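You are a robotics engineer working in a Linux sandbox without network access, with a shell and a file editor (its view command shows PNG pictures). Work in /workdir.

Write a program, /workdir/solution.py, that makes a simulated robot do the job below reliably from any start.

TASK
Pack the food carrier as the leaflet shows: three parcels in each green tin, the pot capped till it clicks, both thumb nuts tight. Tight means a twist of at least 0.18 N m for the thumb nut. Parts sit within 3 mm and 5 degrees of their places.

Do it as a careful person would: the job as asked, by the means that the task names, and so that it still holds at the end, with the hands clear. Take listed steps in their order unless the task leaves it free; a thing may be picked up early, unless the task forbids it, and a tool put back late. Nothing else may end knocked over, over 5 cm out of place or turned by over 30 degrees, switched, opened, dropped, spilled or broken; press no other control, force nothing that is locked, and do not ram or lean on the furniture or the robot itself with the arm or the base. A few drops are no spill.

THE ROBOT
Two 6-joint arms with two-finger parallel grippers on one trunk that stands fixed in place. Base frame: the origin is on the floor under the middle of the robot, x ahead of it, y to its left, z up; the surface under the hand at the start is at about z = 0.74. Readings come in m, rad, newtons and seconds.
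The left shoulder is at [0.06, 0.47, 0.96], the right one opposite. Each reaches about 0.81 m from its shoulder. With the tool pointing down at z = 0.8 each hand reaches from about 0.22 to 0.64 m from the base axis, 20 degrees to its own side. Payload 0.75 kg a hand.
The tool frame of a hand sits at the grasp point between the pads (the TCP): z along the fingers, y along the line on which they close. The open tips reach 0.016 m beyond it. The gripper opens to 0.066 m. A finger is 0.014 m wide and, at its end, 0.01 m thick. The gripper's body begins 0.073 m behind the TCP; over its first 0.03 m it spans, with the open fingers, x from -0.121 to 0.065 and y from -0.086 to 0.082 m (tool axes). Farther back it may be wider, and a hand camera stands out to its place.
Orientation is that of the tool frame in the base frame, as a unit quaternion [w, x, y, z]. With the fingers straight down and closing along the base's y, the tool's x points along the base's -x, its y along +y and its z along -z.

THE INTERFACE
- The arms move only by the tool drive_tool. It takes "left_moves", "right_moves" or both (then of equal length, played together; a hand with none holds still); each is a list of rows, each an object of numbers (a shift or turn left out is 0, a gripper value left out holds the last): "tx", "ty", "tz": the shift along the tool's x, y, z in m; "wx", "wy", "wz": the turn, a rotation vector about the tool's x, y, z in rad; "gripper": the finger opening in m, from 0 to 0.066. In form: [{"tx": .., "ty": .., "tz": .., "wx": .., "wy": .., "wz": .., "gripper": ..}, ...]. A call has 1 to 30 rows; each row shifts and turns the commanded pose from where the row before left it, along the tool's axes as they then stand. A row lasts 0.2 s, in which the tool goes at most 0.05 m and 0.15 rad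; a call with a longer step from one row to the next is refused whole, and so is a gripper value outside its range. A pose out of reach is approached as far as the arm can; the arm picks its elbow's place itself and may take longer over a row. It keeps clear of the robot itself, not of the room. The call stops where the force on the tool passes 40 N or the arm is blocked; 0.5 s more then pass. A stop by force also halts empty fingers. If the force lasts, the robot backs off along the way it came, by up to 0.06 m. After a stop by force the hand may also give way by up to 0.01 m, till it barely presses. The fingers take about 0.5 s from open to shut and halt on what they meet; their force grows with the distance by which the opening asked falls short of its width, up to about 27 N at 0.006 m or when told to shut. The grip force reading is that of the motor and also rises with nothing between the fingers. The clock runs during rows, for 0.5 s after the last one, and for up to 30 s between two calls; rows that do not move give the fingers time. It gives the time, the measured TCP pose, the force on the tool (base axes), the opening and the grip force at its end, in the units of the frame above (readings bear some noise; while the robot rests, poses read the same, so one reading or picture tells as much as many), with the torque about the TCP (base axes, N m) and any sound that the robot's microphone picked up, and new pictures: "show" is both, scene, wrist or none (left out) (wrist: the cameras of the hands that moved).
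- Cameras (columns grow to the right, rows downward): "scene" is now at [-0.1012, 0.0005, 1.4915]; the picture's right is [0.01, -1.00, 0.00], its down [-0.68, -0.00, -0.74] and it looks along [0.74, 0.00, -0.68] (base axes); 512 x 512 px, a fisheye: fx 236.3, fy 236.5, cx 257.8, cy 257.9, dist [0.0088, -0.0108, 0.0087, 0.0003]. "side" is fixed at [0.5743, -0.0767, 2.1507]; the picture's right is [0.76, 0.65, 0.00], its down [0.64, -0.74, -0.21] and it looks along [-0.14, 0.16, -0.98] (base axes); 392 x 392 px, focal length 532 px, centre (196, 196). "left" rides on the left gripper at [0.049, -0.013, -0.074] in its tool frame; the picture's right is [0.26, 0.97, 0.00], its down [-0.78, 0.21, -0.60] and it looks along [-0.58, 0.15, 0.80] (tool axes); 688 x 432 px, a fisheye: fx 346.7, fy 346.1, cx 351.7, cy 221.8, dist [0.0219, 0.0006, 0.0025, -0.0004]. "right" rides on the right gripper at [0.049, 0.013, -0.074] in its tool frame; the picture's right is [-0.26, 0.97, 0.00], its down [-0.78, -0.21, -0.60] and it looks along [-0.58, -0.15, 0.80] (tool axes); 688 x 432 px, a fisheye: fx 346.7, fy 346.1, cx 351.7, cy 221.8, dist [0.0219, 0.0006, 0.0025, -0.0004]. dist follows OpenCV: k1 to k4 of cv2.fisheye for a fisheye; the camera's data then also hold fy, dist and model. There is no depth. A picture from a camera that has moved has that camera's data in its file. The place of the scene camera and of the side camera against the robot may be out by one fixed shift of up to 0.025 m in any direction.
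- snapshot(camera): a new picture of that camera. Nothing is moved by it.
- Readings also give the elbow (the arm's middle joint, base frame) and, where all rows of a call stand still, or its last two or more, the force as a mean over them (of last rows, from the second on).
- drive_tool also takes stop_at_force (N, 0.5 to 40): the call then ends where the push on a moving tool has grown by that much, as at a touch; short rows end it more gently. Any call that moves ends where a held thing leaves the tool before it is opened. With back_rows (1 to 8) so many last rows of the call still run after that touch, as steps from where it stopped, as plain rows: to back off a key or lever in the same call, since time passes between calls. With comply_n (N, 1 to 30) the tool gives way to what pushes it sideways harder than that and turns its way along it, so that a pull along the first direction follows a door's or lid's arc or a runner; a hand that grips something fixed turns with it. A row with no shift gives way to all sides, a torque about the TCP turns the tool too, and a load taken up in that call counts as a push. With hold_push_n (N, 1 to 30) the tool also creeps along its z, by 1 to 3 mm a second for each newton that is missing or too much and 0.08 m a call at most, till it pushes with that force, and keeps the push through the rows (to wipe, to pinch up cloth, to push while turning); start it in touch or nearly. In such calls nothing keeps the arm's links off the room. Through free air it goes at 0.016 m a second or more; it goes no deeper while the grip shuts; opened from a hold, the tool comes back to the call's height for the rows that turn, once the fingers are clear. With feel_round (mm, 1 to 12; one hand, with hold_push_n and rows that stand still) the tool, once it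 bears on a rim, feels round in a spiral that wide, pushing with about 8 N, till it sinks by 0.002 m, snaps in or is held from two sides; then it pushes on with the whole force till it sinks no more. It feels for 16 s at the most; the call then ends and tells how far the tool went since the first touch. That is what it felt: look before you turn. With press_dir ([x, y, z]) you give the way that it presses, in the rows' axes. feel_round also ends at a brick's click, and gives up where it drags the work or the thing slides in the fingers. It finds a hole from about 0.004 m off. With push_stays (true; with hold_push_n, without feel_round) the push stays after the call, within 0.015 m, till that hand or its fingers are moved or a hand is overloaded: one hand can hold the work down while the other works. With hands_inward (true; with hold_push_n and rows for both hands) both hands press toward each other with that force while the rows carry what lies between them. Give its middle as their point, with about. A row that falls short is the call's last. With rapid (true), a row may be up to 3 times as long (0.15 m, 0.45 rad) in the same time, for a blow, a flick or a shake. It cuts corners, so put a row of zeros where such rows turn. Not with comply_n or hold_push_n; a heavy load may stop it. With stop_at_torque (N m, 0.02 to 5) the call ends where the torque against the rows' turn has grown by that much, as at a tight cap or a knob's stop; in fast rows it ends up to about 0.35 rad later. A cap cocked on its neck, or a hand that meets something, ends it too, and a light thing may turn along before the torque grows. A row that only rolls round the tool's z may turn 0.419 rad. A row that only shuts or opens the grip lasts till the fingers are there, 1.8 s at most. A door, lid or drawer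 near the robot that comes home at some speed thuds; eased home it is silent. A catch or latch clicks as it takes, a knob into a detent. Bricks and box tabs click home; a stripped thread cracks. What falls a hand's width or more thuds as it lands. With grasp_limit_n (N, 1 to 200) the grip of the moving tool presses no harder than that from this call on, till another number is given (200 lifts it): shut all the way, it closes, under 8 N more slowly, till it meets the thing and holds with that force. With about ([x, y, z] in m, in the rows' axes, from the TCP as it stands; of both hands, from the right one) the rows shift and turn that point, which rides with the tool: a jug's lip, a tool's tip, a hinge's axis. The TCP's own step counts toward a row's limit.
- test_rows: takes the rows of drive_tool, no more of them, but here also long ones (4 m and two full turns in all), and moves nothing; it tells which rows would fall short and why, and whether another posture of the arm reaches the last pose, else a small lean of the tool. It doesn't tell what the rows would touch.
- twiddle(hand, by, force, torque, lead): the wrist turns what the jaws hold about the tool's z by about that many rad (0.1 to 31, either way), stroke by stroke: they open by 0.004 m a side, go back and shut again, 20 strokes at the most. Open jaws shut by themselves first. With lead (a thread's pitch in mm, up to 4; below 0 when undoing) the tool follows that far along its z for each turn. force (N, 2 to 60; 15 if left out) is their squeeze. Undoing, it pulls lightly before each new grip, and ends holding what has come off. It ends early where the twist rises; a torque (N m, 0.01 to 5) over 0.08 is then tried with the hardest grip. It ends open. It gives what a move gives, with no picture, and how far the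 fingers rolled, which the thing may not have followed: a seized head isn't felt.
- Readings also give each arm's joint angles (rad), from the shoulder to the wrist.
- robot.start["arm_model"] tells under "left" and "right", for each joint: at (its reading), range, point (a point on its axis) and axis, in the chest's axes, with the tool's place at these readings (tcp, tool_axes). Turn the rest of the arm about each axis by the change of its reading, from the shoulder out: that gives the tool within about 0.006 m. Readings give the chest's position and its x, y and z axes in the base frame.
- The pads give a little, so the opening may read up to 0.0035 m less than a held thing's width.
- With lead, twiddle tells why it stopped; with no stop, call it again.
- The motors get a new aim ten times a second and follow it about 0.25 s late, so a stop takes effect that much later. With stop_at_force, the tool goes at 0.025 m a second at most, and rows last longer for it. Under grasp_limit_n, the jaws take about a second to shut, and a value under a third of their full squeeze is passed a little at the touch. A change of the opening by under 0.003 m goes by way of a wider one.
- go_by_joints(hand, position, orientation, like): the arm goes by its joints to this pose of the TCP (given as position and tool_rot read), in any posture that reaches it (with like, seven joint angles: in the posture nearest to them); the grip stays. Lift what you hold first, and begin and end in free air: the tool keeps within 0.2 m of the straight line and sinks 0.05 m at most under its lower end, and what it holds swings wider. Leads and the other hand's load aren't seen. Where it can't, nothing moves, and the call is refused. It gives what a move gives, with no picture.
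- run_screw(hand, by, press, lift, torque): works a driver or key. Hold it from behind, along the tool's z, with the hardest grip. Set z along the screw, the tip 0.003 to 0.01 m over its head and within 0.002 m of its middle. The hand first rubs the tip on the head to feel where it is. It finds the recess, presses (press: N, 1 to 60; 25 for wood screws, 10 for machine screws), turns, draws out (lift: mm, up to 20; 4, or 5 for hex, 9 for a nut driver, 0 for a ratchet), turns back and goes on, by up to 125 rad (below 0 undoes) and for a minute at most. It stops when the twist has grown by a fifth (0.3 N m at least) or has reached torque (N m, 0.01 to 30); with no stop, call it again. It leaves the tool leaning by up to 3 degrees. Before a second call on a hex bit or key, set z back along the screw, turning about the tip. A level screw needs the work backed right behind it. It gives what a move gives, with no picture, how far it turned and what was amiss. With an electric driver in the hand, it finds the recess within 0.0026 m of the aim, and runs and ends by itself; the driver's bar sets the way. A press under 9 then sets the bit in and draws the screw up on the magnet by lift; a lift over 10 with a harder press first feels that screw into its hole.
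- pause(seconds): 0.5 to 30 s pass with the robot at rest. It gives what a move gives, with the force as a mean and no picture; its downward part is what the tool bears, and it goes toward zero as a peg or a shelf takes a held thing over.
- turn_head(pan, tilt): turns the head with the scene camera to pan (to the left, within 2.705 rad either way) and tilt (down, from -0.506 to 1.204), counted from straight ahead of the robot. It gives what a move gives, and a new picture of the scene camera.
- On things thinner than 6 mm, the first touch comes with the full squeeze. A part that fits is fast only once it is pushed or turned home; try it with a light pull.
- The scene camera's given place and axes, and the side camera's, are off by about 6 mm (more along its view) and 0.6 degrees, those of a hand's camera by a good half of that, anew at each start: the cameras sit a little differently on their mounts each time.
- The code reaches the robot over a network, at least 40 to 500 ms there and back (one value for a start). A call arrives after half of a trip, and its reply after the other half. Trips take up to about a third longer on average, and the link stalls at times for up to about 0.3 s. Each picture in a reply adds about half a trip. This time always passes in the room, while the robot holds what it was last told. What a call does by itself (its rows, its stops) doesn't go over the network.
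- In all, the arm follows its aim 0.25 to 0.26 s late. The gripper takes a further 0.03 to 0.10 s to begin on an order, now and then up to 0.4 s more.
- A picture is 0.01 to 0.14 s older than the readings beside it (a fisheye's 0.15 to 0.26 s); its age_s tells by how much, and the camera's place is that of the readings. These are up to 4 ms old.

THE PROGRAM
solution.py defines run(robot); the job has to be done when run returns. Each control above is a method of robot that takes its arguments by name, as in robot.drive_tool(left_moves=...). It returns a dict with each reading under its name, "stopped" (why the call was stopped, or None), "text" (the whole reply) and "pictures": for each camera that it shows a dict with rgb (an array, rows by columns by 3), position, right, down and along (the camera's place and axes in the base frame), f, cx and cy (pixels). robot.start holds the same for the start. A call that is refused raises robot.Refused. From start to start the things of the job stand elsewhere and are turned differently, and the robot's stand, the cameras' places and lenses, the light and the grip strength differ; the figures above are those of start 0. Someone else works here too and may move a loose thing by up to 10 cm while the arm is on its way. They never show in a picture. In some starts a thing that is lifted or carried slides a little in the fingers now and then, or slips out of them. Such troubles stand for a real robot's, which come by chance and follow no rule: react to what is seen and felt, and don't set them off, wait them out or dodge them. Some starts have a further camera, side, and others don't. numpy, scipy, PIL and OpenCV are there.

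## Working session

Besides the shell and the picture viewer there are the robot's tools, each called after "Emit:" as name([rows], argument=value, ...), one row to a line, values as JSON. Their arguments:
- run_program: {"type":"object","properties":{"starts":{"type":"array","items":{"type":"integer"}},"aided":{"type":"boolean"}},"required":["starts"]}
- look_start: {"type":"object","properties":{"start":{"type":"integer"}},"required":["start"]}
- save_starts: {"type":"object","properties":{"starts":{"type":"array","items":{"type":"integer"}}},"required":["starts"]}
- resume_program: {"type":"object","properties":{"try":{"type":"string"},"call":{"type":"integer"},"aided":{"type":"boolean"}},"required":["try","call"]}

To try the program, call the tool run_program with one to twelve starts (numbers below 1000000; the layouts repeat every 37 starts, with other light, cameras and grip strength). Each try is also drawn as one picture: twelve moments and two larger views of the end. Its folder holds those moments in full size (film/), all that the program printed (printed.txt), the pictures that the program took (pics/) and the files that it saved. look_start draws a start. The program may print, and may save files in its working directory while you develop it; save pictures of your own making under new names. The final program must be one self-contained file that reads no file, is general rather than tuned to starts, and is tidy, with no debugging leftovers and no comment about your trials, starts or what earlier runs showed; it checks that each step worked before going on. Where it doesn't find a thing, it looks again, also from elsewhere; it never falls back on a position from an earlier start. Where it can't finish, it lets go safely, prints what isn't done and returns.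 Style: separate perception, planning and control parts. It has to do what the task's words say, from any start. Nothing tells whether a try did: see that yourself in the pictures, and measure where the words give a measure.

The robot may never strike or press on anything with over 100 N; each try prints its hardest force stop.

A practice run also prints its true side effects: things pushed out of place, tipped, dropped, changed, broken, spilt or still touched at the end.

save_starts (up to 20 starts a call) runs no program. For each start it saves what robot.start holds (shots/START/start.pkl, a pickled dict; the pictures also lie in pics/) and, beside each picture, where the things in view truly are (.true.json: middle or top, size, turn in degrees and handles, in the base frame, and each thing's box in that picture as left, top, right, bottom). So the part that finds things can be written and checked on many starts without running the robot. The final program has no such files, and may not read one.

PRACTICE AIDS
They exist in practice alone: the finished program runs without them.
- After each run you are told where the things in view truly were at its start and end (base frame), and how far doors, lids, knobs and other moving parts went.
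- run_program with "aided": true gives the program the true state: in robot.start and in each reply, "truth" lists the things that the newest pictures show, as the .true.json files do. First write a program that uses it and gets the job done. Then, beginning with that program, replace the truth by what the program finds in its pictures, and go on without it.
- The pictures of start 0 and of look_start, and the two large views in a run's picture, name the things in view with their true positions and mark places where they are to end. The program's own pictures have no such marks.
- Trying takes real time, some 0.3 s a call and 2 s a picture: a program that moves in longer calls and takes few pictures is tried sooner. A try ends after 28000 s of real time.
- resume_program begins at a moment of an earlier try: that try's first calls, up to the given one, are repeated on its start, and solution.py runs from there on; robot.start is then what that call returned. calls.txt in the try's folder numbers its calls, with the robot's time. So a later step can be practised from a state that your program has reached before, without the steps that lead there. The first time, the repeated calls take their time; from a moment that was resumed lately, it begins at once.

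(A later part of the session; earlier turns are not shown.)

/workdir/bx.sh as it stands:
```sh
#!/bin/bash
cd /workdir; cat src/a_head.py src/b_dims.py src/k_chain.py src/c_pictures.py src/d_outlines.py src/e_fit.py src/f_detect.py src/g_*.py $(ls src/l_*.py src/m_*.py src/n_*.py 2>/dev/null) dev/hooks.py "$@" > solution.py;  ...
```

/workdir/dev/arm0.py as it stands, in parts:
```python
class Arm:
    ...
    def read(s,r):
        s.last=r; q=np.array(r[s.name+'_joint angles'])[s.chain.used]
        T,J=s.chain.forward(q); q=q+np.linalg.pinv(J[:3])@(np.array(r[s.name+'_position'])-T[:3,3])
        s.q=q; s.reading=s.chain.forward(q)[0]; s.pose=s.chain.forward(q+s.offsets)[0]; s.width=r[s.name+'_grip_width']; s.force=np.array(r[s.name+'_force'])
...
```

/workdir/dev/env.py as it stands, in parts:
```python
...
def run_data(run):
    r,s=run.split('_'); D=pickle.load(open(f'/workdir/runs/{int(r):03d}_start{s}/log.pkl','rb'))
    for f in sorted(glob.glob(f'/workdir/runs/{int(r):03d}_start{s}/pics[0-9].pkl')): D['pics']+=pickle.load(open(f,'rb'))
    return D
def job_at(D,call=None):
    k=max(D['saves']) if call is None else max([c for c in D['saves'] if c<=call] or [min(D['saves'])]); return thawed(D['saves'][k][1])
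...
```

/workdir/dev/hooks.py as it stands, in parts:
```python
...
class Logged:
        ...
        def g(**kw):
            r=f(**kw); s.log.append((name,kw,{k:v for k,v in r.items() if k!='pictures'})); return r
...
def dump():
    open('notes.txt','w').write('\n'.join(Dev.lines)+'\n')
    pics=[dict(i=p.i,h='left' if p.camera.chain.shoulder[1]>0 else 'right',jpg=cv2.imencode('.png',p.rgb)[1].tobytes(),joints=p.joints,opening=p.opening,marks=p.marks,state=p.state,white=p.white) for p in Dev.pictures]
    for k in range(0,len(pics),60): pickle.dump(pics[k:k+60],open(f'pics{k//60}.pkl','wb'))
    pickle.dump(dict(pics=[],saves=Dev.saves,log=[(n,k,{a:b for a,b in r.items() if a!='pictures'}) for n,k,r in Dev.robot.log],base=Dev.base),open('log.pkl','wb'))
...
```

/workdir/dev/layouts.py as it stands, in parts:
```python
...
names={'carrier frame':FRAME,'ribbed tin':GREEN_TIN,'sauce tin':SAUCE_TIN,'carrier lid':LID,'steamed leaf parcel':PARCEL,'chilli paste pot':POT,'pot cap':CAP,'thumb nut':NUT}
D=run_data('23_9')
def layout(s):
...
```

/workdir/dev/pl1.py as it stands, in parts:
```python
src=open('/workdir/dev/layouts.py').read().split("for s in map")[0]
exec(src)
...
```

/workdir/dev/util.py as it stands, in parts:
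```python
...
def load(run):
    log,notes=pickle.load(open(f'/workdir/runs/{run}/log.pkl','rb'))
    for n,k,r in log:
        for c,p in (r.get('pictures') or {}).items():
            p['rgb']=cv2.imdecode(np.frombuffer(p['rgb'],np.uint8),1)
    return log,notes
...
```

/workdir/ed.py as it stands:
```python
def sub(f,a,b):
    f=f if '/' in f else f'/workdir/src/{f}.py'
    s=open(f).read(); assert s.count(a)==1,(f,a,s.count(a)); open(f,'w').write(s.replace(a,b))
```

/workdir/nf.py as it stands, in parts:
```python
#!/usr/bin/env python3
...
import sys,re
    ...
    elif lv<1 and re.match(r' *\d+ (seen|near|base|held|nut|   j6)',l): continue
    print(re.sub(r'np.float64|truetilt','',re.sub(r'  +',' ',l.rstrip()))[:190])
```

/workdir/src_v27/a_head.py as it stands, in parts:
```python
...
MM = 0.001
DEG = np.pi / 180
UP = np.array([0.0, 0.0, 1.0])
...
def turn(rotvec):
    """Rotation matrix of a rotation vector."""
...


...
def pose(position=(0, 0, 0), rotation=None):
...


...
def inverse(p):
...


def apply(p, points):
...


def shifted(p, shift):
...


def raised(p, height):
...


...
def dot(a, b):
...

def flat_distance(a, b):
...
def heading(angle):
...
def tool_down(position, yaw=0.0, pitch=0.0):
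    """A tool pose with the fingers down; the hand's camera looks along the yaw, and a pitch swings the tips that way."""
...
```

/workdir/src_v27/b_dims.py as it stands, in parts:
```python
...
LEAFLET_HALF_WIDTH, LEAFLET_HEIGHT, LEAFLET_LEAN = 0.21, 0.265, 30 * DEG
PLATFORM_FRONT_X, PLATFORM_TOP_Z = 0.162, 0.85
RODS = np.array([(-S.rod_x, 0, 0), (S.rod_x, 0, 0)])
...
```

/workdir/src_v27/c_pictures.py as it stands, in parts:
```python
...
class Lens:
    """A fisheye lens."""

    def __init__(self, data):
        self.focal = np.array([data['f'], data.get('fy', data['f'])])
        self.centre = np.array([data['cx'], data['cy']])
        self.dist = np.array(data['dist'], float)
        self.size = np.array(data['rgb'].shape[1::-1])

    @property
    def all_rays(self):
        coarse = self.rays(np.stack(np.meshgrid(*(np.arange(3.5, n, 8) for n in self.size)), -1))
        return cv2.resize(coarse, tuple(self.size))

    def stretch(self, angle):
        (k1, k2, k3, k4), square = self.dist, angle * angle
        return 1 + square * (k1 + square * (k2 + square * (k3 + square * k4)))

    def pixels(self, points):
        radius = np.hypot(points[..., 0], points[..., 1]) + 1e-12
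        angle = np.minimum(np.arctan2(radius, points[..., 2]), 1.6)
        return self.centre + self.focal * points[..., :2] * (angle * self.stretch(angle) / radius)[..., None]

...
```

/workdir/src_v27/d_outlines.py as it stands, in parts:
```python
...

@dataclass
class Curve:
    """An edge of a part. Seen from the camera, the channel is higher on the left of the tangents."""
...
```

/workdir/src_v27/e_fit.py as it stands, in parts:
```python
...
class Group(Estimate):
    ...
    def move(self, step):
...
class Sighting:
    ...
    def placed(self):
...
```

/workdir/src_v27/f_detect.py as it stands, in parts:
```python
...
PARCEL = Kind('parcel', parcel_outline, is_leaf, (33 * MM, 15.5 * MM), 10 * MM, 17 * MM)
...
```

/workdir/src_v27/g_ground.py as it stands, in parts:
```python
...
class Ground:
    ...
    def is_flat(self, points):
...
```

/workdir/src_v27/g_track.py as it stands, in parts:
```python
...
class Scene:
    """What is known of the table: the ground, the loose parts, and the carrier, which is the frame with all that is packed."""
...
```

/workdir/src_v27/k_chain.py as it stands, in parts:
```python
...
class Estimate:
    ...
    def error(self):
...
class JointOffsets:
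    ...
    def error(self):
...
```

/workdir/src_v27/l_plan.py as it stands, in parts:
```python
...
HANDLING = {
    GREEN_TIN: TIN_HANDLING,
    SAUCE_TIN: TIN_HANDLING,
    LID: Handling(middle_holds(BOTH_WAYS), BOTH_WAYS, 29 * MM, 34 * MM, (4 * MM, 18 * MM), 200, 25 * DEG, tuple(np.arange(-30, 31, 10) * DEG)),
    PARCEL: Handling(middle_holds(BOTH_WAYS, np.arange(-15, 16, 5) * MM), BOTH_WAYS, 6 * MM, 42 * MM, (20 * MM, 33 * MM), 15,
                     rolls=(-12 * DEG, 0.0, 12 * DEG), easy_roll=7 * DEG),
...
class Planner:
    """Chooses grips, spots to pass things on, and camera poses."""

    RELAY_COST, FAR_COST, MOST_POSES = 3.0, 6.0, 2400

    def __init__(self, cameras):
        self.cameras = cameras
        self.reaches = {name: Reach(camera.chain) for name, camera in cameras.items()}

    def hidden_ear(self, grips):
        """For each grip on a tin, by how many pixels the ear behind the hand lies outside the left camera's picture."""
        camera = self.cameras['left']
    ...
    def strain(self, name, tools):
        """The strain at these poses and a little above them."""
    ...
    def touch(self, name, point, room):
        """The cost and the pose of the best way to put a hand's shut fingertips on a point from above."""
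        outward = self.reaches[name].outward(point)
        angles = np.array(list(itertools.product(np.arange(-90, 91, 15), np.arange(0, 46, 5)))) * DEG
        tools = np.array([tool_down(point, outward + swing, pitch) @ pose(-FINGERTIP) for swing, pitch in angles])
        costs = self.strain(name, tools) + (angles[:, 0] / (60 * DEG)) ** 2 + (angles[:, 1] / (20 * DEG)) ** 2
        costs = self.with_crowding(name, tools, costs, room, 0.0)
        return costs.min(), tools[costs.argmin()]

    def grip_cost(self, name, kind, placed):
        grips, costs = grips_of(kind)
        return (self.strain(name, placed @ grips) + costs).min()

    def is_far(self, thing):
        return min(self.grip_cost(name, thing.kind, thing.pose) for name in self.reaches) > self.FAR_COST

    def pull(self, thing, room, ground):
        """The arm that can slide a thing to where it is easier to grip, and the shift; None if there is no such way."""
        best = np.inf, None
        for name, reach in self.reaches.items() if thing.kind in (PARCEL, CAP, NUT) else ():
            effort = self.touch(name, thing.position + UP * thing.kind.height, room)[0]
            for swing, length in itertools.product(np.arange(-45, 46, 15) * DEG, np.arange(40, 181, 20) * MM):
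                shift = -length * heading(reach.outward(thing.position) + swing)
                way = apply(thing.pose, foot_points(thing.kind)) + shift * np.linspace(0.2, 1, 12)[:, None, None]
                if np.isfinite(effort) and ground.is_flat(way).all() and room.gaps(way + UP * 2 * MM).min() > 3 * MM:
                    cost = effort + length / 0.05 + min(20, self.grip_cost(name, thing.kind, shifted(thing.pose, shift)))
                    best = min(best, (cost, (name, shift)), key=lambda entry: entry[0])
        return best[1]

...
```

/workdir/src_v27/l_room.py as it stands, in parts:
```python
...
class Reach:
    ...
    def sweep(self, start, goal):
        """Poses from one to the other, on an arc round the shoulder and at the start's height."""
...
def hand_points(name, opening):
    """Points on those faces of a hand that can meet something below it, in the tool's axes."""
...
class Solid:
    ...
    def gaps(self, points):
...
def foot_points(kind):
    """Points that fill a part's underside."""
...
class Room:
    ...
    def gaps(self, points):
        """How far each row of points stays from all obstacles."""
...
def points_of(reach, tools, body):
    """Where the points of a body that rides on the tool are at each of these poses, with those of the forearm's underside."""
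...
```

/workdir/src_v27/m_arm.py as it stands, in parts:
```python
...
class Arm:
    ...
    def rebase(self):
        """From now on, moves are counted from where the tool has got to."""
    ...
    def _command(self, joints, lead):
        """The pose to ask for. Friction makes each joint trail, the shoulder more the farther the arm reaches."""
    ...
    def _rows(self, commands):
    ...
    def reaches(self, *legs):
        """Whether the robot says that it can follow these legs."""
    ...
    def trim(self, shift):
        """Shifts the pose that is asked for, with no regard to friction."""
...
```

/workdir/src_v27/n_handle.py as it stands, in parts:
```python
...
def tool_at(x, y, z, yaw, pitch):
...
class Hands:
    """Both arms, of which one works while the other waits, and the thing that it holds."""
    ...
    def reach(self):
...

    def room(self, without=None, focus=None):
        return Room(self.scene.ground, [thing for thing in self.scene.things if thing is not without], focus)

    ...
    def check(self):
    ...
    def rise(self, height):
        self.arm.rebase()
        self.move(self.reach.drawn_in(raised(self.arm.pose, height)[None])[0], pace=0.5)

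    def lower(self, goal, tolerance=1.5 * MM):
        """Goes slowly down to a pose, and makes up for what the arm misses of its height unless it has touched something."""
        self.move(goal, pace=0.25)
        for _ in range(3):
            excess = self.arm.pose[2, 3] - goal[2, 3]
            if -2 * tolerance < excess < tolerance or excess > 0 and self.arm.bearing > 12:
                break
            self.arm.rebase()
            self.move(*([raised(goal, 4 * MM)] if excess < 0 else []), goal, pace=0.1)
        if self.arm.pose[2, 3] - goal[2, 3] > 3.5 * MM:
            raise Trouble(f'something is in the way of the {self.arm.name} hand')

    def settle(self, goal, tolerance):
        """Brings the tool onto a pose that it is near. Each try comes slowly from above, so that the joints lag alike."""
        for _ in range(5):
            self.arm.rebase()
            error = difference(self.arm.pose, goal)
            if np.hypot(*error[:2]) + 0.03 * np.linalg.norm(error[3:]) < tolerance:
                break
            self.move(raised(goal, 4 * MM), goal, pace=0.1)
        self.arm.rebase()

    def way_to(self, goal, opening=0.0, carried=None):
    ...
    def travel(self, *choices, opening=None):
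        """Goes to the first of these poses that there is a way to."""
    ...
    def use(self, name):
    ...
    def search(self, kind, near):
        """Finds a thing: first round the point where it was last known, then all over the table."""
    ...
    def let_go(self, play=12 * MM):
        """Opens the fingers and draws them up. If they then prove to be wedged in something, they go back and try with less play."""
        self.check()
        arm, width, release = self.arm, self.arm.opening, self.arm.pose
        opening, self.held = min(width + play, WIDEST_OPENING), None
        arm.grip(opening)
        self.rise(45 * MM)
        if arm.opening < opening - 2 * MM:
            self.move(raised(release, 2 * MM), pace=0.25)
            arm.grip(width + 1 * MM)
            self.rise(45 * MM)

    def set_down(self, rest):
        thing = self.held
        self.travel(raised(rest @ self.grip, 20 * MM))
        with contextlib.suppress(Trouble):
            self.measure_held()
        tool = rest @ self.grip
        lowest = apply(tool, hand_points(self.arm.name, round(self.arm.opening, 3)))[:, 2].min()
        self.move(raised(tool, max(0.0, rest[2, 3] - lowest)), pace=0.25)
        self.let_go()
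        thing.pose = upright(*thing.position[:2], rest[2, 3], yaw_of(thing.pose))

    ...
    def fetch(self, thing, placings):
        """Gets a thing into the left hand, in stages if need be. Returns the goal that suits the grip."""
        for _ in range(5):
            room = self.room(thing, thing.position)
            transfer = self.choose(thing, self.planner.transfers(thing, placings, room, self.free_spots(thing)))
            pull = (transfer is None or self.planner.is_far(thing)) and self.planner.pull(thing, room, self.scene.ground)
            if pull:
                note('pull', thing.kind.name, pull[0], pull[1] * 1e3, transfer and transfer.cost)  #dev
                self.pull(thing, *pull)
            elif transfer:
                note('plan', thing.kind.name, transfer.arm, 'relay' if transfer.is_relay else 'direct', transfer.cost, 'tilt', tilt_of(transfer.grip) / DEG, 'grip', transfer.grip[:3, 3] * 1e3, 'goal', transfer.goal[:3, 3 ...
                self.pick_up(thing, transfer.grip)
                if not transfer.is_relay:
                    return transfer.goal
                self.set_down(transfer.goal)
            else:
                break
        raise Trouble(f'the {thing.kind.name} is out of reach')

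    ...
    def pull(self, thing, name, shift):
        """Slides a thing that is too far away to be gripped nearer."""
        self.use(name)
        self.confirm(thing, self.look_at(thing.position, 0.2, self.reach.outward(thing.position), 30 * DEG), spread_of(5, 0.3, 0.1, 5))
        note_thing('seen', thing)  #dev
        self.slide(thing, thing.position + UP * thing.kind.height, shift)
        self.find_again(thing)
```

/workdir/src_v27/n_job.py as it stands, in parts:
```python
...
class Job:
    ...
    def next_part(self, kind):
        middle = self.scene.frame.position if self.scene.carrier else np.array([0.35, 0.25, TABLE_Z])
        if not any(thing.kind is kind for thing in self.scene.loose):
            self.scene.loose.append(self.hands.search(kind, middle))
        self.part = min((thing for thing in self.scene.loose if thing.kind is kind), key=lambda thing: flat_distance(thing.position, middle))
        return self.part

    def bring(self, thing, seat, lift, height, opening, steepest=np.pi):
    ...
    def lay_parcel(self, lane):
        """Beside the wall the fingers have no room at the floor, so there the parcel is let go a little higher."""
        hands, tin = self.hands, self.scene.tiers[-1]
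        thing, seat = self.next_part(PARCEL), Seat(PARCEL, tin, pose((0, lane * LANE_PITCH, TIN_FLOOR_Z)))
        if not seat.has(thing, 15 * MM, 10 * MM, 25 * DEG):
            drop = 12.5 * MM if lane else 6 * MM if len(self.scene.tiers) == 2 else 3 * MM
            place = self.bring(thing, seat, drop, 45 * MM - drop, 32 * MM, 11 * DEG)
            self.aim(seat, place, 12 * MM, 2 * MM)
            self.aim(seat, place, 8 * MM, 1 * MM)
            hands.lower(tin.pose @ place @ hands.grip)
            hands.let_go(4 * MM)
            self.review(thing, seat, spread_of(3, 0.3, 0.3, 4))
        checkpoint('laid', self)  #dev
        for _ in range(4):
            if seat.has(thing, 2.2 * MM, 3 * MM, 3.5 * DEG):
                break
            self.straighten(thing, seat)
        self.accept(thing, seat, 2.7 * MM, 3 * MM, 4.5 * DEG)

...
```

View /workdir/start0/pics/000_side.png

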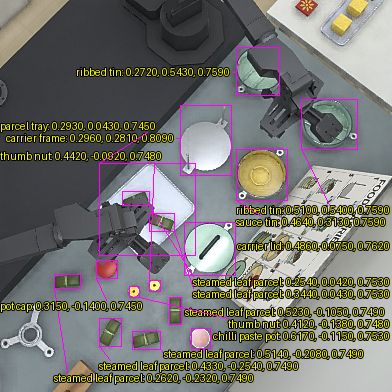

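```bash
cd /workdir && cat > dev/platform.py <<'E'

def body(robot):
    import re
    out=[]; rng=np.random.default_rng(0)
    hands=Hands(robot,Scene())
    for name,arm in hands.arms.items():
        hands.use(name); hands.travel(tool_at(0.4,0.25 if name=='left' else -0.25,0.97,0,0),opening=0.042)
        for k in range(260):
            side=1 if name=='left' else -1
            y=side*rng.uniform(-0.08,0.35); z=rng.choice([0.765,0.765,0.78,0.80,0.83,0.86]); 
            outward=hands.reach.outward(np.array([0.25,y,z]))
            yaw=outward+rng.uniform(-110,110)*DEG; pitch=rng.uniform(-25,30)*DEG; roll=rng.choice([-12,0,0,12])*DEG
            R=turn(heading(yaw)*roll)@tool_down((0,0,0),yaw,pitch)[:3,:3]
            goals=[pose((x,y,z),R) for x in np.arange(0.32,0.149,-0.008)]
            if not np.isfinite(hands.reach.strain(np.array(goals[:14]))).all(): continue
            way=hands.reach.sweep(arm.aimed,goals[0]); way=way[np.linspace(0,len(way)-1,7).astype(int)]
            cmds=list(way)+goals
            try: text=robot.test_rows(**{f'{name}_moves':arm._rows([arm._command(arm.aim,arm.lead)]+cmds[1:])})['text']
            except robot.Refused as e: text=str(e)
            out.append((name,np.array(cmds[1:]),text))
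    pickle.dump(out,open('plat.pkl','wb')); print(len(out))
E
./bx.sh dev/platform.py
```

```text
(no output)
```

Emit:
run_program(starts=[1])

```text
start 1: the program ran to its end; ended at 137 s after 453 calls; force stops 0; side effects: none; picture: runs/028_start1/film.png
truly, at the start (base frame, m): carrier frame middle [0.27, 0.296, 0.809], turned -98.0 degrees; ribbed tin middle [0.274, 0.513, 0.759], turned -99.0 degrees; steamed leaf parcel middle [0.226, 0.088, 0.753], turned -84.0 degrees; steamed leaf parcel middle [0.286, 0.091, 0.753], turned -91.0 degrees; steamed leaf parcel middle [0.335, 0.073, 0.753], turned -88.0 degrees; ribbed tin middle [0.479, 0.567, 0.759], turned -14.0 degrees; steamed leaf parcel middle [0.231, -0.006, 0.753], turned -90.0 degrees; steamed leaf parcel middle [0.291, -0.002, 0.753], turned -83.0 degrees; steamed leaf parcel middle [0.569, -0.091, 0.749], turned -132.0 degrees; sauce tin middle [0.442, 0.334, 0.759], turned -89.0 degrees; chilli paste pot middle [0.354, -0.235, 0.753], turned 172.0 degrees; carrier lid middle [0.479, 0.059, 0.762], turned -90.0 degrees; pot cap middle [0.317, -0.147, 0.745], turned -98.0 degrees; thumb nut middle [0.444, -0.081, 0.748], turned -121.0 degrees; thumb nut middle [0.518, -0.171, 0.748], turned -75.0 degrees; parcel tray middle [0.288, 0.045, 0.745], turned -87.0 degrees
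truly, at the end (base frame, m): carrier frame middle [0.27, 0.296, 0.809], turned -98.0 degrees; ribbed tin middle [0.274, 0.513, 0.759], turned -99.0 degrees; steamed leaf parcel middle [0.226, 0.088, 0.753], turned -84.0 degrees; steamed leaf parcel middle [0.286, 0.091, 0.753], turned -91.0 degrees; steamed leaf parcel middle [0.335, 0.073, 0.753], turned -88.0 degrees; ribbed tin middle [0.479, 0.567, 0.759], turned -14.0 degrees; steamed leaf parcel middle [0.231, -0.006, 0.753], turned -90.0 degrees; steamed leaf parcel middle [0.291, -0.002, 0.753], turned -83.0 degrees; steamed leaf parcel middle [0.569, -0.091, 0.749], turned -132.0 degrees; sauce tin middle [0.442, 0.334, 0.759], turned -89.0 degrees; chilli paste pot middle [0.354, -0.235, 0.753], turned 172.0 degrees; carrier lid middle [0.479, 0.059, 0.762], turned -90.0 degrees; pot cap middle [0.317, -0.147, 0.745], turned -98.0 degrees; thumb nut middle [0.444, -0.081, 0.748], turned -121.0 degrees; thumb nut middle [0.518, -0.171, 0.748], turned -75.0 degrees; press leg middle [0.454, -0.375, 0.79], turned -90.0 degrees
445
```

```bash
cd /workdir && export OMP_NUM_THREADS=1 OPENBLAS_NUM_THREADS=1; cat > /tmp/p.py <<'E'
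exec(open('/workdir/dev/env.py').read())
import re
out=pickle.load(open('/workdir/runs/028_start1/plat.pkl','rb'))
job=job_at(run_data('27_200'),0)
B=[];other={}
for name,cmds,text in out:
    m=re.search(r'row (\d+): ([^;]*); short by ([\d.]+) m',text)
    if not m: other[text[:60]]=other.get(text[:60],0)+1; continue
    if 'body' not in m[2]: other[m[2]]=other.get(m[2],0)+1; continue
    k=int(m[1])-1
    if k<7: other['early']=other.get('early',0)+1; continue
    T=shifted(cmds[k],(float(m[3]),0,0)); B.append((name,T,float(m[3]),k))
print(len(B),other); print(np.percentile([b[2] for b in B],[0,25,50,75,100])*1e3)
P=[points_of(job.hands.planner.reaches[n],T[None],hand_points(n,0.042))[0] for n,T,*_ in B]
for top in np.arange(0.84,0.95,0.01):
    f=np.array([ (p[:,0]+np.maximum(p[:,2]-top,0)*1e3).min() for p in P])
    print(round(top,3),np.percentile(f,[0,5,25,50,75,95,100])*1e3)
pickle.dump((B,P),open('/tmp/B.pkl','wb'))
E
python3 /tmp/p.py
```

```text
337 {'every row is in reach': 79, 'the arm is stretched': 26, 'early': 3}
[ 3.  5.  7.  9. 12.]
0.84 [ 99.5 141.3 159.4 167.1 171.1 176.8 182.8]
0.85 [ 80.2 134.6 150.  160.1 169.4 173.8 178.5]
0.86 [ 77.  125.  143.6 155.1 163.1 171.7 178.5]
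0.87 [ 77.  115.8 141.4 149.6 160.4 170.1 174.9]
0.88 [ 64.1 110.2 137.  146.9 157.1 166.7 174.9]
0.89 [ 50.2 103.2 133.7 145.  155.1 164.9 174.6]
0.9 [ 50.2 100.7 132.6 144.2 153.5 163.7 172.4]
0.91 [ 50.2  96.4 127.7 142.3 151.7 162.6 171.3]
0.92 [ 50.2  94.7 127.4 141.7 150.6 161.8 166. ]
0.93 [ 50.2  93.7 127.2 141.6 150.  161.8 166. ]
0.94 [ 50.2  93.7 124.7 141.4 150.  161.8 166. ]
```

```bash
cd /workdir && export OMP_NUM_THREADS=1 OPENBLAS_NUM_THREADS=1; cat > /tmp/p2.py <<'E'
exec(open('/workdir/dev/env.py').read())
from scipy.optimize import least_squares
B,P=pickle.load(open('/tmp/B.pkl','rb'))
T=np.array([b[1] for b in B])
def boxgap(p,front,top):
    a,b=p[...,0]-front,p[...,2]-top
    return np.hypot(np.maximum(a,0),np.maximum(b,0))+np.minimum(np.maximum(a,b),0)
def res(v):
    r=least_squares(lambda q:np.array([boxgap(p,q[0],q[1]).min()-q[2] for p in P]),[0.16,0.85,0.01],loss='soft_l1',f_scale=0.002)
    return r
r=res(0); print(r.x*1e3,np.percentile(r.fun,[0,5,25,50,75,95,100])*1e3)
for k in np.argsort(-r.fun)[list(range(0,40,2))+list(range(-8,0))]:
    p=P[k]; g=boxgap(p,*r.x[:2]); q=apply(inverse(T[k]),p[g.argmin()])
    print(B[k][0][0],T[k][:3,3]*1e3,'yaw %.0f'%(np.arctan2(-T[k][0,1],T[k][1,1])/DEG),'z',np.round(T[k][:3,2],2),'gap %.0f'%(r.fun[k]*1e3),q*1e3)
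E
python3 /tmp/p2.py
```

```text
[179.8 837.4  -7.7] [-8.8 -5.5 -2.1 -0.2  2.5  6.8 10.6]
r [ 220.  -157.1  800. ] yaw 127 z [-0.1  0.1 -1. ] gap 11 [-14.  38. -20.]
r [ 216.  -309.7  800. ] yaw 133 z [-0.1  0.2 -1. ] gap 10 [-14.  38. -20.]
r [ 217.  -336.7  800. ] yaw 117 z [-0.2 -0.1 -1. ] gap 9 [-14.  38. -20.]
l [218. 119. 800.] yaw -121 z [-0.1 -0.2 -1. ] gap 9 [-14. -38. -20.]
l [211.  305.6 800. ] yaw -142 z [-0.2 -0.1 -1. ] gap 9 [-14. -38. -20.]
l [236.  126.1 765. ] yaw -107 z [-0. -0. -1.] gap 8 [ 24. -84. -73.]
l [238.  291.2 765. ] yaw -87 z [-0.  0. -1.] gap 8 [-24. -84. -73.]
l [220. 197. 800.] yaw -137 z [ 0.1  0.4 -0.9] gap 7 [-24. -33. -40.]
l [220.  284.6 800. ] yaw -100 z [-0.1 -0.3 -0.9] gap 7 [  7.3 -45.  -40. ]
l [243.  348.7 765. ] yaw -105 z [ 0.   0.1 -1. ] gap 7 [-24. -84. -73.]
r [ 212. -248.  765.] yaw 125 z [-0.4  0.2 -0.9] gap 7 [-24.  45. -40.]
r [ 208.  -166.4  780. ] yaw 136 z [-0.4  0.1 -0.9] gap 6 [-3. 31. 16.]
r [ 225.  -147.8  800. ] yaw 122 z [ 0.1 -0.1 -1. ] gap 6 [-24.  39. -40.]
r [ 220.  -155.1  800. ] yaw 82 z [-0.1 -0.4 -0.9] gap 6 [ -5.3  45.  -40. ]
l [240.  212.7 800. ] yaw -146 z [ 0.4  0.  -0.9] gap 6 [-30. -49. -60.]
l [236.  259.4 765. ] yaw -109 z [-0.  -0.1 -1. ] gap 6 [ 24. -84. -73.]
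r [215. -94. 780.] yaw 104 z [-0.2  0.1 -1. ] gap 5 [-24.  45. -40.]
r [210.   17.4 800. ] yaw 148 z [-0.1  0.3 -0.9] gap 5 [-17.8  45.  -40. ]
r [ 213.  -216.9  780. ] yaw 88 z [-0.2 -0.2 -1. ] gap 5 [-24.  45. -40.]
l [207.  224.7 800. ] yaw -131 z [-0.3 -0.1 -0.9] gap 5 [ -3. -31.  16.]
r [ 270.  -178.1  765. ] yaw 27 z [ 0.4  0.  -0.9] gap -7 [ 38.  84. -98.]
r [279.  -66.3 765. ] yaw -26 z [ 0.5 -0.1 -0.9] gap -8 [ 38. -84. -98.]
r [ 260.  -121.4  765. ] yaw 26 z [ 0.3  0.1 -0.9] gap -8 [ 65.  33. -85.]
l [279.  164.7 765. ] yaw -51 z [ 0.4 -0.1 -0.9] gap -8 [ 34. -84. -93.]
r [231.   64.6 765. ] yaw 35 z [ 0.1  0.3 -1. ] gap -8 [ 65.  20. -68.]
r [ 180.  -319.6  765. ] yaw -1 z [-0.4  0.  -0.9] gap -8 [ 10. -31.  16.]
l [266.  -27.2 765. ] yaw -29 z [ 0.4  0.  -0.9] gap -8 [ 34. -84. -93.]
r [260.  -80.3 765. ] yaw 27 z [ 0.3  0.2 -0.9] gap -9 [ 65.  33. -85.]
```

```bash
cd /workdir && export OMP_NUM_THREADS=1 OPENBLAS_NUM_THREADS=1; cat > /tmp/p3.py <<'E'
exec(open('/workdir/dev/env.py').read())
from scipy.optimize import least_squares
B,P=pickle.load(open('/tmp/B.pkl','rb'))
T=np.array([b[1] for b in B]); short=np.array([b[2] for b in B])
T0=T.copy(); T0[:,0,3]-=short
def boxgap(p,front,top):
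    a,b=p[...,0]-front,p[...,2]-top
    return np.hypot(np.maximum(a,0),np.maximum(b,0))+np.minimum(np.maximum(a,b),0)
# first failing command and the one before it
for nm,g in (('max',lambda p,q:np.maximum(p[:,0]-q[0],p[:,2]-q[1]).min()),('euclid',lambda p,q:boxgap(p,q[0],q[1]).min()-q[2])):
  for off in (0,1):
    PP=[p-(s*off,0,0) for p,s in zip(P,short)]
    r=least_squares(lambda q:np.array([g(p,q) for p in PP]),[0.16,0.84,0.01],loss='soft_l1',f_scale=0.002); print(nm,off,r.x*1e3,np.percentile(r.fun,[0,5,25,50,75,95,100])*1e3)
rng=np.random.default_rng(0); best=None
for trial in range(12):
    c0=np.array([[0,30,5,12],[0,35,-30,25],[0,60,-85,25],[0,0,-95,40],[50,0,-85,25],[-80,0,-110,25]],float)+rng.normal(0,6,(6,4))
    def f(q):
        c=q[2:].reshape(-1,4); cc=np.vstack([c,c*(1,-1,1,1)])
        p=np.einsum('nij,kj->nki',T[:,:3,:3],cc[:,:3])+T[:,None,:3,3]*1e3
        return (boxgap(p,q[0],q[1])-cc[:,3]).min(1)
    r=least_squares(f,np.r_[160,830,c0.ravel()],loss='soft_l1',f_scale=1.5,max_nfev=80)
    if best is None or r.cost<best.cost: best=r
print(best.x[:2],best.x[2:].reshape(-1,4),np.percentile(best.fun,[0,5,25,50,75,95,100]))
E
python3 /tmp/p3.py
```

```text
max 0 [172.1 829.8  10. ] [-8.7 -5.6 -2.1 -0.3  2.6  6.8 10.7]
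max 1 [165.3 830.2  10. ] [-9.9 -6.  -2.5  0.   2.7  7.  10.9]
euclid 0 [ 1173.1  1831.  -1001.1] [-8.7 -5.6 -2.1 -0.3  2.6  6.9 10.8]
euclid 1 [ 966.5 1631.4 -801.2] [-9.9 -6.  -2.5  0.   2.7  7.  10.9]
[174.5 827.5] [[  0.   24.9   9.1   8.3]
 [ -3.2  29.2 -27.1  21. ]
 [  5.3  57.4 -91.3  29.5]
 [ -1.4  23.6 -58.   33.2]
 [ 45.8   0.  -81.1  16. ]
 [-86.7  29.  -92.3  13.2]] [-6.9 -4.3 -1.5  0.1  1.2  3.5  8.8]
```

```bash
cd /workdir && cat > /tmp/w.py <<'E'
import glob,re,numpy as np
rows=[]
for f in sorted(glob.glob('runs/02[56]*/notes.txt')):
    L=[(int(m[1]),float(m[2]),np.array(m[3].split(),float),np.array(m[4].split(),float),float(m[5])) for l in open(f) if (m:=re.match(r'\s*(\d+)\s+[lr] p \[[^\]]*?(\S+)\s*\] e \[([^\]]*)\] F \[([^\]]*)\] w (\S+)',l.replace('-',' -').replace('e -','e  -'))) ] if 0 else []
    for l in open(f):
        m=re.match(r'\s*(\d+)\s+[lr] p \[([^\]]*)\] e \[([^\]]*)\] F \[([^\]]*)\] w (\S+)',l)
        if m: L.append((int(m[1]),np.array(m[2].split(),float),np.array(m[3].split(),float),np.array(m[4].split(),float),float(m[5])))
    for a,b,c in zip(L,L[1:],L[2:]):
        if 1.5<b[4]-a[4]<17 and np.linalg.norm(a[1]-b[1])<4 and 25<c[1][2]-b[1][2]<55: rows.append((f[5:-10],b[0],round(b[4]-a[4],1),round(c[4]-a[4],1),c[2][2],c[3][2]))
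p=[r for r in rows if r[3]<6]
print(len(p)); 
for k in (2,3,4,5): print(k,np.percentile([r[k] for r in p],[0,2,10,50,90,100]))
print(sorted(p,key=lambda r:r[3])[:6]); print(sorted(rows,key=lambda r:r[4])[:8])
E
python3 /tmp/w.py | sed 's/np.float64//g'; ./nf.py 26_139 360 373 2 | cut -c1-200
```

```text
90
2 [2.7   3.478 3.6   4.    4.5   9.5  ]
3 [3.  3.4 3.6 3.9 4.4 4.7]
4 [-11.5    -6.964  -2.37   -0.4     1.22    3.4  ]
5 [-11.4    -9.332  -8.51   -7.8    -6.89   -3.2  ]
[('026_start122', 438, 4.2, 3.0, (-11.5), (-11.4)), ('026_start118', 129, 4.2, 3.4, (0.3), (-7.5)), ('026_start122', 209, 3.4, 3.4, (0.2), (-7.5)), ('025_start2', 179, 3.5, 3.5, (-1.1), (-7.5)), ('026_start116', 179, 5.0, 3.5, (-0.4), (-8.5)), ('025_start13', 104, 3.6, 3.6, (0.2), (-8.2))]
[('026_start122', 438, 4.2, 3.0, (-11.5), (-11.4)), ('026_start123', 286, 3.5, 3.9, (-7.9), (-7.6)), ('025_start2', 131, 3.6, 3.6, (-6.7), (-8.4)), ('026_start122', 352, 2.7, 3.9, (-5.9), (-5.3)), ('025_start2', 305, 3.9, 3.9, (-5.8), (-7.5)), ('026_start123', 811, 12.2, 12.2, (-5.7), (-6.5)), ('025_start2', 257, 3.8, 3.8, (-5.1), (-7.7)), ('026_start139', 170, 3.7, 3.9, (-4.8), (-7.7))]
360 fit parcel [-1.3 -0.3 0. 0. 0. 0.3] support 0.83 0.91
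360 seen parcel [ 653.8 -308.3 740. ] yaw 0.2 tilt 0.1 err [-1.2 -6.3 -0.5] yaw 0.2  0
361 r p [ 651.9 -311.2 781.7] e [-1.1 -2.9 -1.6 -0.1 0.1 -0.4] F [-11.1 -2.5 2.8] w 42.30
362 fit parcel [ 0.7 0.3 0.4 0. -0. -0.5] support 0.89 0.89
362 near parcel [ 654.5 -308. 740.4] yaw -0.2 tilt 0.1 err [-0.5 -6. -0.1] yaw -0.2  0
363 r p [ 657.8 -304.9 788.4] e [ 4.1 3.1 4.8 0.3 -0.8 0.1] F [-3.3 -1.2 2.3] w 42.30
364 r p [ 649.4 -311.2 778.1] e [-4.3 -3.3 -5.5 -0.5 1. 0.1] F [-12.8 -3. 4. ] w 42.30
365 r p [ 655.8 -306.4 785.9] e [ 2.1 1.5 2.3 0.2 -0.6 -0.1] F [-12.7 -4.6 2.9] w 42.30
366 r p [ 650.9 -308.9 780.8] e [-2.8 -0.9 -2.9 -0.2 0.7 -0.1] F [-13.8 -3.9 3.2] w 42.30
367 r p [ 658.3 -306.7 787.7] e [ 4.6 1.3 4.1 0.5 -0.9 0.1] F [3.2 1.1 3.1] w 42.30
368 r p [ 649.3 -308.8 757.9] e [-4.5 -0.9 -4.7 -0.5 0.7 0.1] F [-9.2 -2.4 2.8] w 42.30
369 r p [ 658.7 -307.4 770.3] e [ 5. 0.6 7.7 0.5 -0.9 -0.3] F [-3.4 -0.4 4.5] w 42.30
370 r p [ 649.3 -309.7 756.6] e [-4.4 -1.7 -6.1 -0.3 0.7 0.3] F [4.9 1.2 2.1] w 42.30
371 r p [ 657.7 -305.2 767.6] e [ 4. 2.7 5. 0.2 -0.6 -0.1] F [-8.5 -2.2 4.1] w 42.30
371 TROUBLE something is in the way of the right hand
372 r p [ 657.8 -305.1 767.5] e [ 4.1 2.8 4.9 0.2 -0.6 -0. ] F [-0.8 -0.7 3.5] w 42.30
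373 r p [ 656.1 -305.8 816.3] e [-1.8 -0.7 -1.3 -0.3 0.6 -0. ] F [ 3.9 0.7 -8. ] w 42.30
```

```bash
cd /workdir && cat > /tmp/e.py <<'E'
import sys; sys.path.insert(0,'/workdir')
from ed import sub
sub('b_dims','0.162, 0.85','0.178, 0.838')
sub('l_plan','''        angles = np.array(list(itertools.product(np.arange(-90, 91, 15), np.arange(0, 46, 5)))) * DEG''','''        angles = np.array(list(itertools.product(np.arange(-90, 91, 15), np.arange(-25, 46, 5)))) * DEG''')
sub('l_plan','''        return (self.strain(name, placed @ grips) + costs).min()

    def is_far(self, thing):
        return min(self.grip_cost(name, thing.kind, thing.pose) for name in self.reaches) > self.FAR_COST
''','''        return (self.strain(name, placed @ grips) + costs).min() + cramping(placed[:3, 3])

    def is_awkward(self, thing):
        return min(self.grip_cost(name, thing.kind, thing.pose) for name in self.reaches) > self.AWKWARD_COST
''')
sub('l_plan','RELAY_COST, FAR_COST,','RELAY_COST, AWKWARD_COST,')
sub('l_plan','''@dataclass
class Transfer:''','''def cramping(point):
    """A cost for lying so near the robot's platform that the hand has little room."""
    return max(0.0, (PLATFORM_FRONT_X + 90 * MM - point[0]) / (10 * MM)) ** 2


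@dataclass
class Transfer:''')
sub('l_plan','''            for swing, length in itertools.product(np.arange(-45, 46, 15) * DEG, np.arange(40, 181, 20) * MM):
                shift = -length * heading(reach.outward(thing.position) + swing)
                way = apply(thing.pose, foot_points(thing.kind)) + shift * np.linspace(0.2, 1, 12)[:, None, None]
                if np.isfinite(effort) and ground.is_flat(way).all() and room.gaps(way + UP * 2 * MM).min() > 3 * MM:
''','''            direction = 0.0 if cramping(thing.position) else reach.outward(thing.position) + np.pi
            for swing, length in itertools.product(np.arange(-45, 46, 15) * DEG, np.arange(40, 181, 20) * MM):
                shift = length * heading(direction + swing)
                core, way = (apply(thing.pose, foot_points(thing.kind) * size) + shift * np.linspace(0.2, 1, 12)[:, None, None] for size in (0.7, 1))
                if np.isfinite(effort) and ground.is_flat(core).all() and room.gaps(way + UP * 2 * MM).min() > 3 * MM:
''')
sub('n_handle','self.planner.is_far(thing)','self.planner.is_awkward(thing)')
sub('n_handle','Slides a thing that is too far away to be gripped nearer.','Slides a thing that lies too far away or too near the robot to where it can be gripped.')
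sub('n_job','''        self.part = min((thing for thing in self.scene.loose if thing.kind is kind), key=lambda thing: flat_distance(thing.position, middle))
''','''        self.part = min((thing for thing in self.scene.loose if thing.kind is kind),
                        key=lambda thing: flat_distance(thing.position, middle) + cramping(thing.position) * 50 * MM)
''')
sub('n_handle','''            self.arm.rebase()
            self.move(*([raised(goal, 4 * MM)] if excess < 0 else []), goal, pace=0.1)
        if''','''            self.arm.rebase()
            if excess < 0:
                self.move(raised(goal, 4 * MM), goal, pace=0.1)
            else:
                self.nudge(goal)
        if''')
sub('n_handle','''    def lower(self, goal''','''    def nudge(self, goal):
        self.arm.trim(goal[:3, 3] - self.arm.pose[:3, 3])
        self.arm.rebase()
        self.check()

    def lower(self, goal''')
sub('n_handle','''so that the joints lag alike."""
        for _ in range(5):''','''so that the joints lag alike.

        Where the joints run more freely than is allowed for, the tool overshoots; a plain shift then takes that back.
        """
        last = np.zeros(3)
        for _ in range(5):''')
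sub('n_handle','''                break
            self.move(raised(goal, 4 * MM), goal, pace=0.1)
        self.arm.rebase()''','''                break
            if dot(error[:3], last) < -(3 * MM) ** 2:
                self.nudge(goal)
            else:
                self.move(raised(goal, 4 * MM), goal, pace=0.1)
            last = error[:3]
        self.arm.rebase()''')
sub('n_handle','opening - 2 * MM','opening - 0.8 * MM')
sub('n_handle','''        tool = rest @ self.grip
        lowest = apply(tool, hand_points(self.arm.name, round(self.arm.opening, 3)))[:, 2].min()
        self.move(raised(tool, max(0.0, rest[2, 3] - lowest)), pace=0.25)
''','''        self.move(raised(rest @ self.grip, max(0.0, -self.tips_height)), pace=0.25)
''')
sub('n_handle','''    def room(self, without''','''    @property
    def tips_height(self):
        """How high the fingertips are over the held thing's foot."""
        return apply(self.grip, hand_points(self.arm.name, round(self.arm.opening, 3)))[:, 2].min()

    def room(self, without''')
sub('n_job','''            hands.lower(tin.pose @ place @ hands.grip)
''','''            hands.lower(raised(tin.pose @ place @ hands.grip, max(0.0, HANDLING[PARCEL].tips - 0.5 * MM - hands.tips_height)))
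''')
sub('/workdir/dev/layouts.py','is_far','is_awkward')
sub('/workdir/dev/layouts.py',"run_data('23_9')","run_data('27_200')")
E
python3 /tmp/e.py; export OMP_NUM_THREADS=1 OPENBLAS_NUM_THREADS=1; (python3 dev/layouts.py $(seq 0 2 36) > /tmp/l1 2>&1 &  python3 dev/layouts.py $(seq 1 2 36) > /tmp/l2 2>&1 &) ; grep -n "def nut_outline" -B2 -A16 src/d_outlines.py; sed -n 1,62p src/d_outlines.py; ls runs/026_start115 runs/026_start115/film; ls runs/026_start115/pics | tail -40 | tr '\n' ' '; grep -n "TROUBLE" runs/026_start115/notes.txt
```

```text
114-
115-
116:def nut_outline(eye):
117-    """On the near side, the bright top also stands out against the darker flank."""
118-    top, (points, tangents) = Curve('top', *circle(S.nut_r, S.nut_z, 48), 'brass', 0.15, 2 * MM), circle(S.bore_r, S.nut_z, 16)
119-    flank_shows = dot(unit(top.points * (1, 1, 0)), unit(eye - top.points)) > 0.2
120-    return [Curve('rim', *drum_outline(eye, S.nut_r, S.nut_foot, S.nut_z), 'brassy', 0.2), top.only(flank_shows),
121-            Curve('bore', points, -tangents, 'bright', 0.2, 2 * MM)]
122-
123-
124-def cap_outline(eye):
125-    return [Curve('rim', *drum_outline(eye, S.cap_r, S.cap_foot, S.cap_z), 'red', 0.3)]
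126-
127-
128-def pot_outline(eye):
129-    """The inner edge of the pot's pale rim."""
130-    return [Curve('rim', *circle(S.mouth_r, S.pot_z, 60), 'not blue', 0.15)]
131-
132-


# ======================================================================================
# Perception: the outlines that the parts show to a camera
# ======================================================================================

@dataclass
class Curve:
    """An edge of a part. Seen from the camera, the channel is higher on the left of the tangents."""
    name: str
    points: np.ndarray
    tangents: np.ndarray
    channel: str
    contrast: float
    reach: float = 1.0

    def only(self, keep):
        return Curve(self.name, self.points[keep], self.tangents[keep], self.channel, self.contrast, self.reach)


def circle(radius, z, count, x=0.0):
    angles = (np.arange(count) + 0.5) * 2 * np.pi / count
    return heading(angles) * radius + (x, 0, z), heading(angles + np.pi / 2)


def segment(start, end, count):
    return np.linspace(start, end, count), np.tile(unit(np.subtract(end, start)), (count, 1))


def joined(*pieces):
    return tuple(np.vstack(part) for part in zip(*pieces))


def flanks(points, tangents, radius, eye):
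    """The two outlines of a tube: the one on its right, and the one on its left, which runs backward."""
    side = unit(np.cross(tangents, eye - points)) * radius
    return (points + side, tangents), (points - side, -tangents)


def silhouette(cloud, eye, count):
    """The outline of a convex body that is given by points on it."""
    ahead = unit(cloud.mean(0) - eye)
    right = unit(np.cross(ahead, (0.3, 1.0, 0.0)))
    rays = cloud - eye
    flat = rays @ np.array([right, np.cross(right, ahead)]).T / (rays @ ahead)[:, None]
    order = cv2.convexHull((flat * 1000).astype(np.float32), returnPoints=False)[:, 0]
    order = np.r_[order, order[0]]
    way = np.r_[0, np.cumsum(np.linalg.norm(np.diff(flat[order], axis=0), axis=1))]

    def along(shares):
        return np.stack([np.interp(shares % 1 * way[-1], way, cloud[order, c]) for c in range(3)], -1)

    shares = np.arange(count) / count
    return along(shares), unit(along(shares + 0.3 / count) - along(shares - 0.3 / count))


def hidden_by_drum(points, eye, radius, top, x=0.0):
    """Whether an upright cylinder with this top stands between the points and the eye."""
    shares = np.clip((top - points[:, 2]) / (eye[2] - points[:, 2]), 0, 1)
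    way = points[:, None] + (eye - points)[:, None] * (shares[:, None] * np.linspace(0.2, 1, 8))[..., None]
    return (np.hypot(way[..., 0] - x, way[..., 1]) < radius).any(1) & (shares > 0)

runs/026_start115:
calls.txt
film.png
notes.txt
printed.txt
solution.py
214:135 TROUBLE the parcel has slipped out of the fingers
660:349 TROUBLE the parcel is not where it was
1307:653 TROUBLE the thumb nut has slipped out of the fingers
1418:704 TROUBLE the thumb nut did not go onto its rod
1585:803 TROUBLE the thumb nut has slipped out of the fingers
1612:830 TROUBLE the thumb nut is not where it wasls: cannot access 'runs/026_start115/film': No such file or directory
ls: cannot access 'runs/026_start115/pics': No such file or directory
```

```bash
cd /workdir && ./nf.py 26_115 645 656 2 | cut -c1-170; echo; ./nf.py 26_115 795 840 2 | cut -c1-170 | head -50; cat sm.py
```

```text
645 r p [ 601.8 -206. 785.2] e [ 3.6 -0.2 3.3 0.2 -0.6 -0.1] F [-5.8 -4.3 3.8] w 42.00
646 r p [ 594.2 -206.8 779.7] e [-4.1 -0.9 -2.2 -0.4 0.7 0.1] F [-7.8 -6.2 3.7] w 42.00
647 r p [ 601. -204.8 784. ] e [ 2.7 1. 2.1 0.3 -0.5 0.4] F [-11.7 -7.2 2.4] w 42.00
648 r p [ 597.5 -206.6 763. ] e [-0.7 -0.8 1.1 0.1 -0. -0.3] F [2.3 0.6 4.6] w 42.00
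649 r p [ 596.2 -206.4 759.7] e [-2.1 -0.6 -2.2 -0.1 0.3 -0. ] F [5.1 2.3 2.5] w 24.40
650 r p [ 597.4 -206.3 795.2] e [-0.9 -0.5 -1.7 -0.4 0.4 0. ] F [ 0.9 0.9 -8.3] w 24.40
651 fit thumb nut [ 0.1 -1.3 -0.1 0.2 0.1 -0.1] support 0.75 0.82
651 fit thumb nut [ 0.4 -1.4 -0.4 0.1 0.1 -1.1] support 0.78 0.82
651 fit thumb nut [ 0.4 -1.4 -0.3 0.1 0.2 -1.6] support 0.75 0.80
651 fit thumb nut [ 0.5 -1.2 -0.5 0.1 0. -4.6] support 0.75 0.85
651 held thumb nut [ 602.5 -208. 775.1] yaw -1.9 tilt 0.3 err [-5.4 1. 0.1] yaw 87.1  0
653 r p [535.2 -85.1 801.4] e [ 245.7 -151.8 21.3 0.1 -0.1 -83.8] F [-8.3 -7.2 0.5] w 0.60 stopped in row 12 (right hand): the held thing left the tool; the commanded pos
653 TROUBLE the thumb nut has slipped out of the fingers
654 r p [538.9 -89.4 801.3] e [ 3.7 -4.3 -0.1 -0.2 -0.2 -0.4] F [-5.2 -5.2 1.5] w 0.60
655 r p [540.2 -88.6 856.2] e [ 1.3 0.7 5. 0.2 -0.3 -0.1] F [ 1.5 1.1 -7.9] w 0.60

796 r p [ 440.8 -334.8 821.1] e [-1.9 1.4 -1.3 0.1 0.5 0.1] F [1.7 1.4 5. ] w 65.80
797 fit thumb nut [-1.2 0.6 -0. -0. 0. -1. ] support 0.98 0.98
797 seen thumb nut [ 442.1 -336.6 740. ] yaw 15.6 tilt 0.0 err [-4.9 1.4 -0. ] yaw -54.4  0
798 r p [ 442.4 -337.7 781.7] e [ 0.9 -2.1 -0.7 -0.3 -0. -0.2] F [0.7 0.8 5. ] w 42.20
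799 fit thumb nut [ 0.2 0.1 -0. -0. 0. 0.3] support 1.00 1.00
799 near thumb nut [ 442.3 -336.5 740. ] yaw 15.9 tilt 0.0 err [-4.7 1.5 -0. ] yaw -54.1  0
800 r p [ 441. -335.9 781.7] e [-0.8 -0.4 -0.6 0.1 0.2 0.3] F [0. 0.1 3.1] w 42.20
801 r p [ 441.1 -336.5 762. ] e [-0.6 -0.9 -0.3 -0.3 0.1 -0.4] F [-7.4 -3.4 4.8] w 42.20
802 r p [ 443.4 -334.8 761.6] e [ 1.6 0.7 -0.7 0.1 -0.4 -0.1] F [-1.2 -0.9 4.1] w 25.30
803 r p [ 443.6 -334.7 799.3] e [ 1.8 0.8 2. 0.1 -0.1 0.1] F [ 1.8 0.3 -0.6] w 0.00 stopped in row 7 (right hand): the held thing left the tool; the commanded pose is now
803 TROUBLE the thumb nut has slipped out of the fingers
804 r p [ 443.6 -334.7 799.3] e [0. 0. 0. 0. 0. 0.] F [ 3.1 0.7 -1.1] w 0.00
805 r p [ 439.3 -336.8 840.3] e [-4.3 -2.1 -9.1 -0.5 1.1 -0.3] F [ 2. -0.3 -9.2] w 0.00
809 r p [ 435.1 -346.3 951.7] e [-1.3 -1.3 -7.5 -0.4 1. 0.1] F [1.8 0.4 4.6] w 66.20
814 r p [ 449.3 -343.7 956.2] e [-0.6 0. -3. -0.1 0.1 -0.3] F [-4.5 -2.4 -0.5] w 66.20
819 r p [ 429.6 -331.8 972.4] e [-3.1 0.2 13.2 0.1 -0. 4.6] F [ 7.1 1.6 -1.2] w 66.20
820 r p [ 433. -332.2 961.7] e [ 0.2 -0.2 2.5 0.2 -0.3 0.3] F [1.1 1.2 5.4] w 66.20
824 r p [ 332. -299.5 1021.1] e [ 2. 0.5 1.1 -0. -0.1 -0.1] F [0.7 0.6 4.7] w 66.20
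825 fit thumb nut [ 0.5 -0.3 -0. -0. -0. -0.3] support 0.72 0.72
825 found thumb nut [ 463.8 -329.5 740. ] yaw -5.4 tilt 0.0 err [-0.2 1.5 -4. ] yaw 67.6  90
827 plan thumb nut right relay 5.01 tilt 10.00 grip [-0.3 1.1 22.4] goal [372. -12. 744.]
829 r p [ 461.4 -328.9 820.1] e [-2.3 -0.5 -2.2 0.1 0.3 -0. ] F [1. 1.2 5.4] w 66.20
830 fit thumb nut [-1.7 0.2 -0.1 0. 0. -7.1] support 0.42 0.42
830 TROUBLE the thumb nut is not where it was
831 r p [ 461.2 -329.1 819.8] e [-0.2 -0.2 -0.3 -0. 0.1 -0. ] F [1. 0.6 3.1] w 66.20
832 r p [ 460.9 -329. 868.9] e [-0.3 0.1 -0.9 -0.3 0.4 -0.2] F [ 0.7 -0.9 -7.3] w 66.20
836 r p [ 457.3 -336.4 960.6] e [-0.5 1.8 1.4 -0.1 0. 0. ] F [0.2 1.3 4.4] w 66.20
#!/usr/bin/env python3
# sm.py RUN : troubles and true final misfits (aided runs)
import sys,glob,pickle,re,numpy as np
def R(a): a=np.radians(a); return np.array([[np.cos(a),-np.sin(a),0],[np.sin(a),np.cos(a),0],[0,0,1]])
def w(a): return (a+90)%180-90
for d in sorted(glob.glob(f'/workdir/runs/{int(sys.argv[1]):03d}_start*')):
    N=open(d+'/notes.txt').read().split('\n'); D=pickle.load(open(d+'/log.pkl','rb'))
    print('==',d[-12:],len(D['log']),'calls; pulls',sum(' pull ' in l for l in N),'slides',sum(' slid ' in l for l in N),'rethread',sum(' threaded ' in l for l in N)-4)
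    for l in N:
        if 'TROUBLE' in l or 'Error' in l: print('   ',l[:160])
    Ts=[r['truth'] for n,k,r in D['log'] if r.get('truth')]
    if not Ts: continue
    T=max(Ts[-40:][::-1],key=lambda T:sum(t['name']=='steamed leaf parcel' for t in T)); fr=[t for t in T if t['name']=='carrier frame']
    f0=[t for T0 in Ts[:50] for t in T0 if t['name']=='carrier frame'][0]
    if not fr: continue
    fr=fr[0]; o=f"    frame moved {np.linalg.norm(np.subtract(fr['centre'],f0['centre']))*1e3:.0f}mm {w(fr['yaw']-f0['yaw']):.0f}deg;"
    tins=[t for t in T if t['name']=='ribbed tin']
    for t in sorted(T,key=lambda t:t['centre'][2]):
        if t['name']=='steamed leaf parcel' and tins:
            b=min(tins,key=lambda b:abs(b['centre'][2]-0.006-t['centre'][2])); e=(np.subtract(t['centre'],b['centre']))@R(b['yaw'])*1e3; e[1]-=35*np.clip(round(e[1]/35),-1,1); o+=f" {np.hypot(*e[:2]):.1f}"
    print(o)
```

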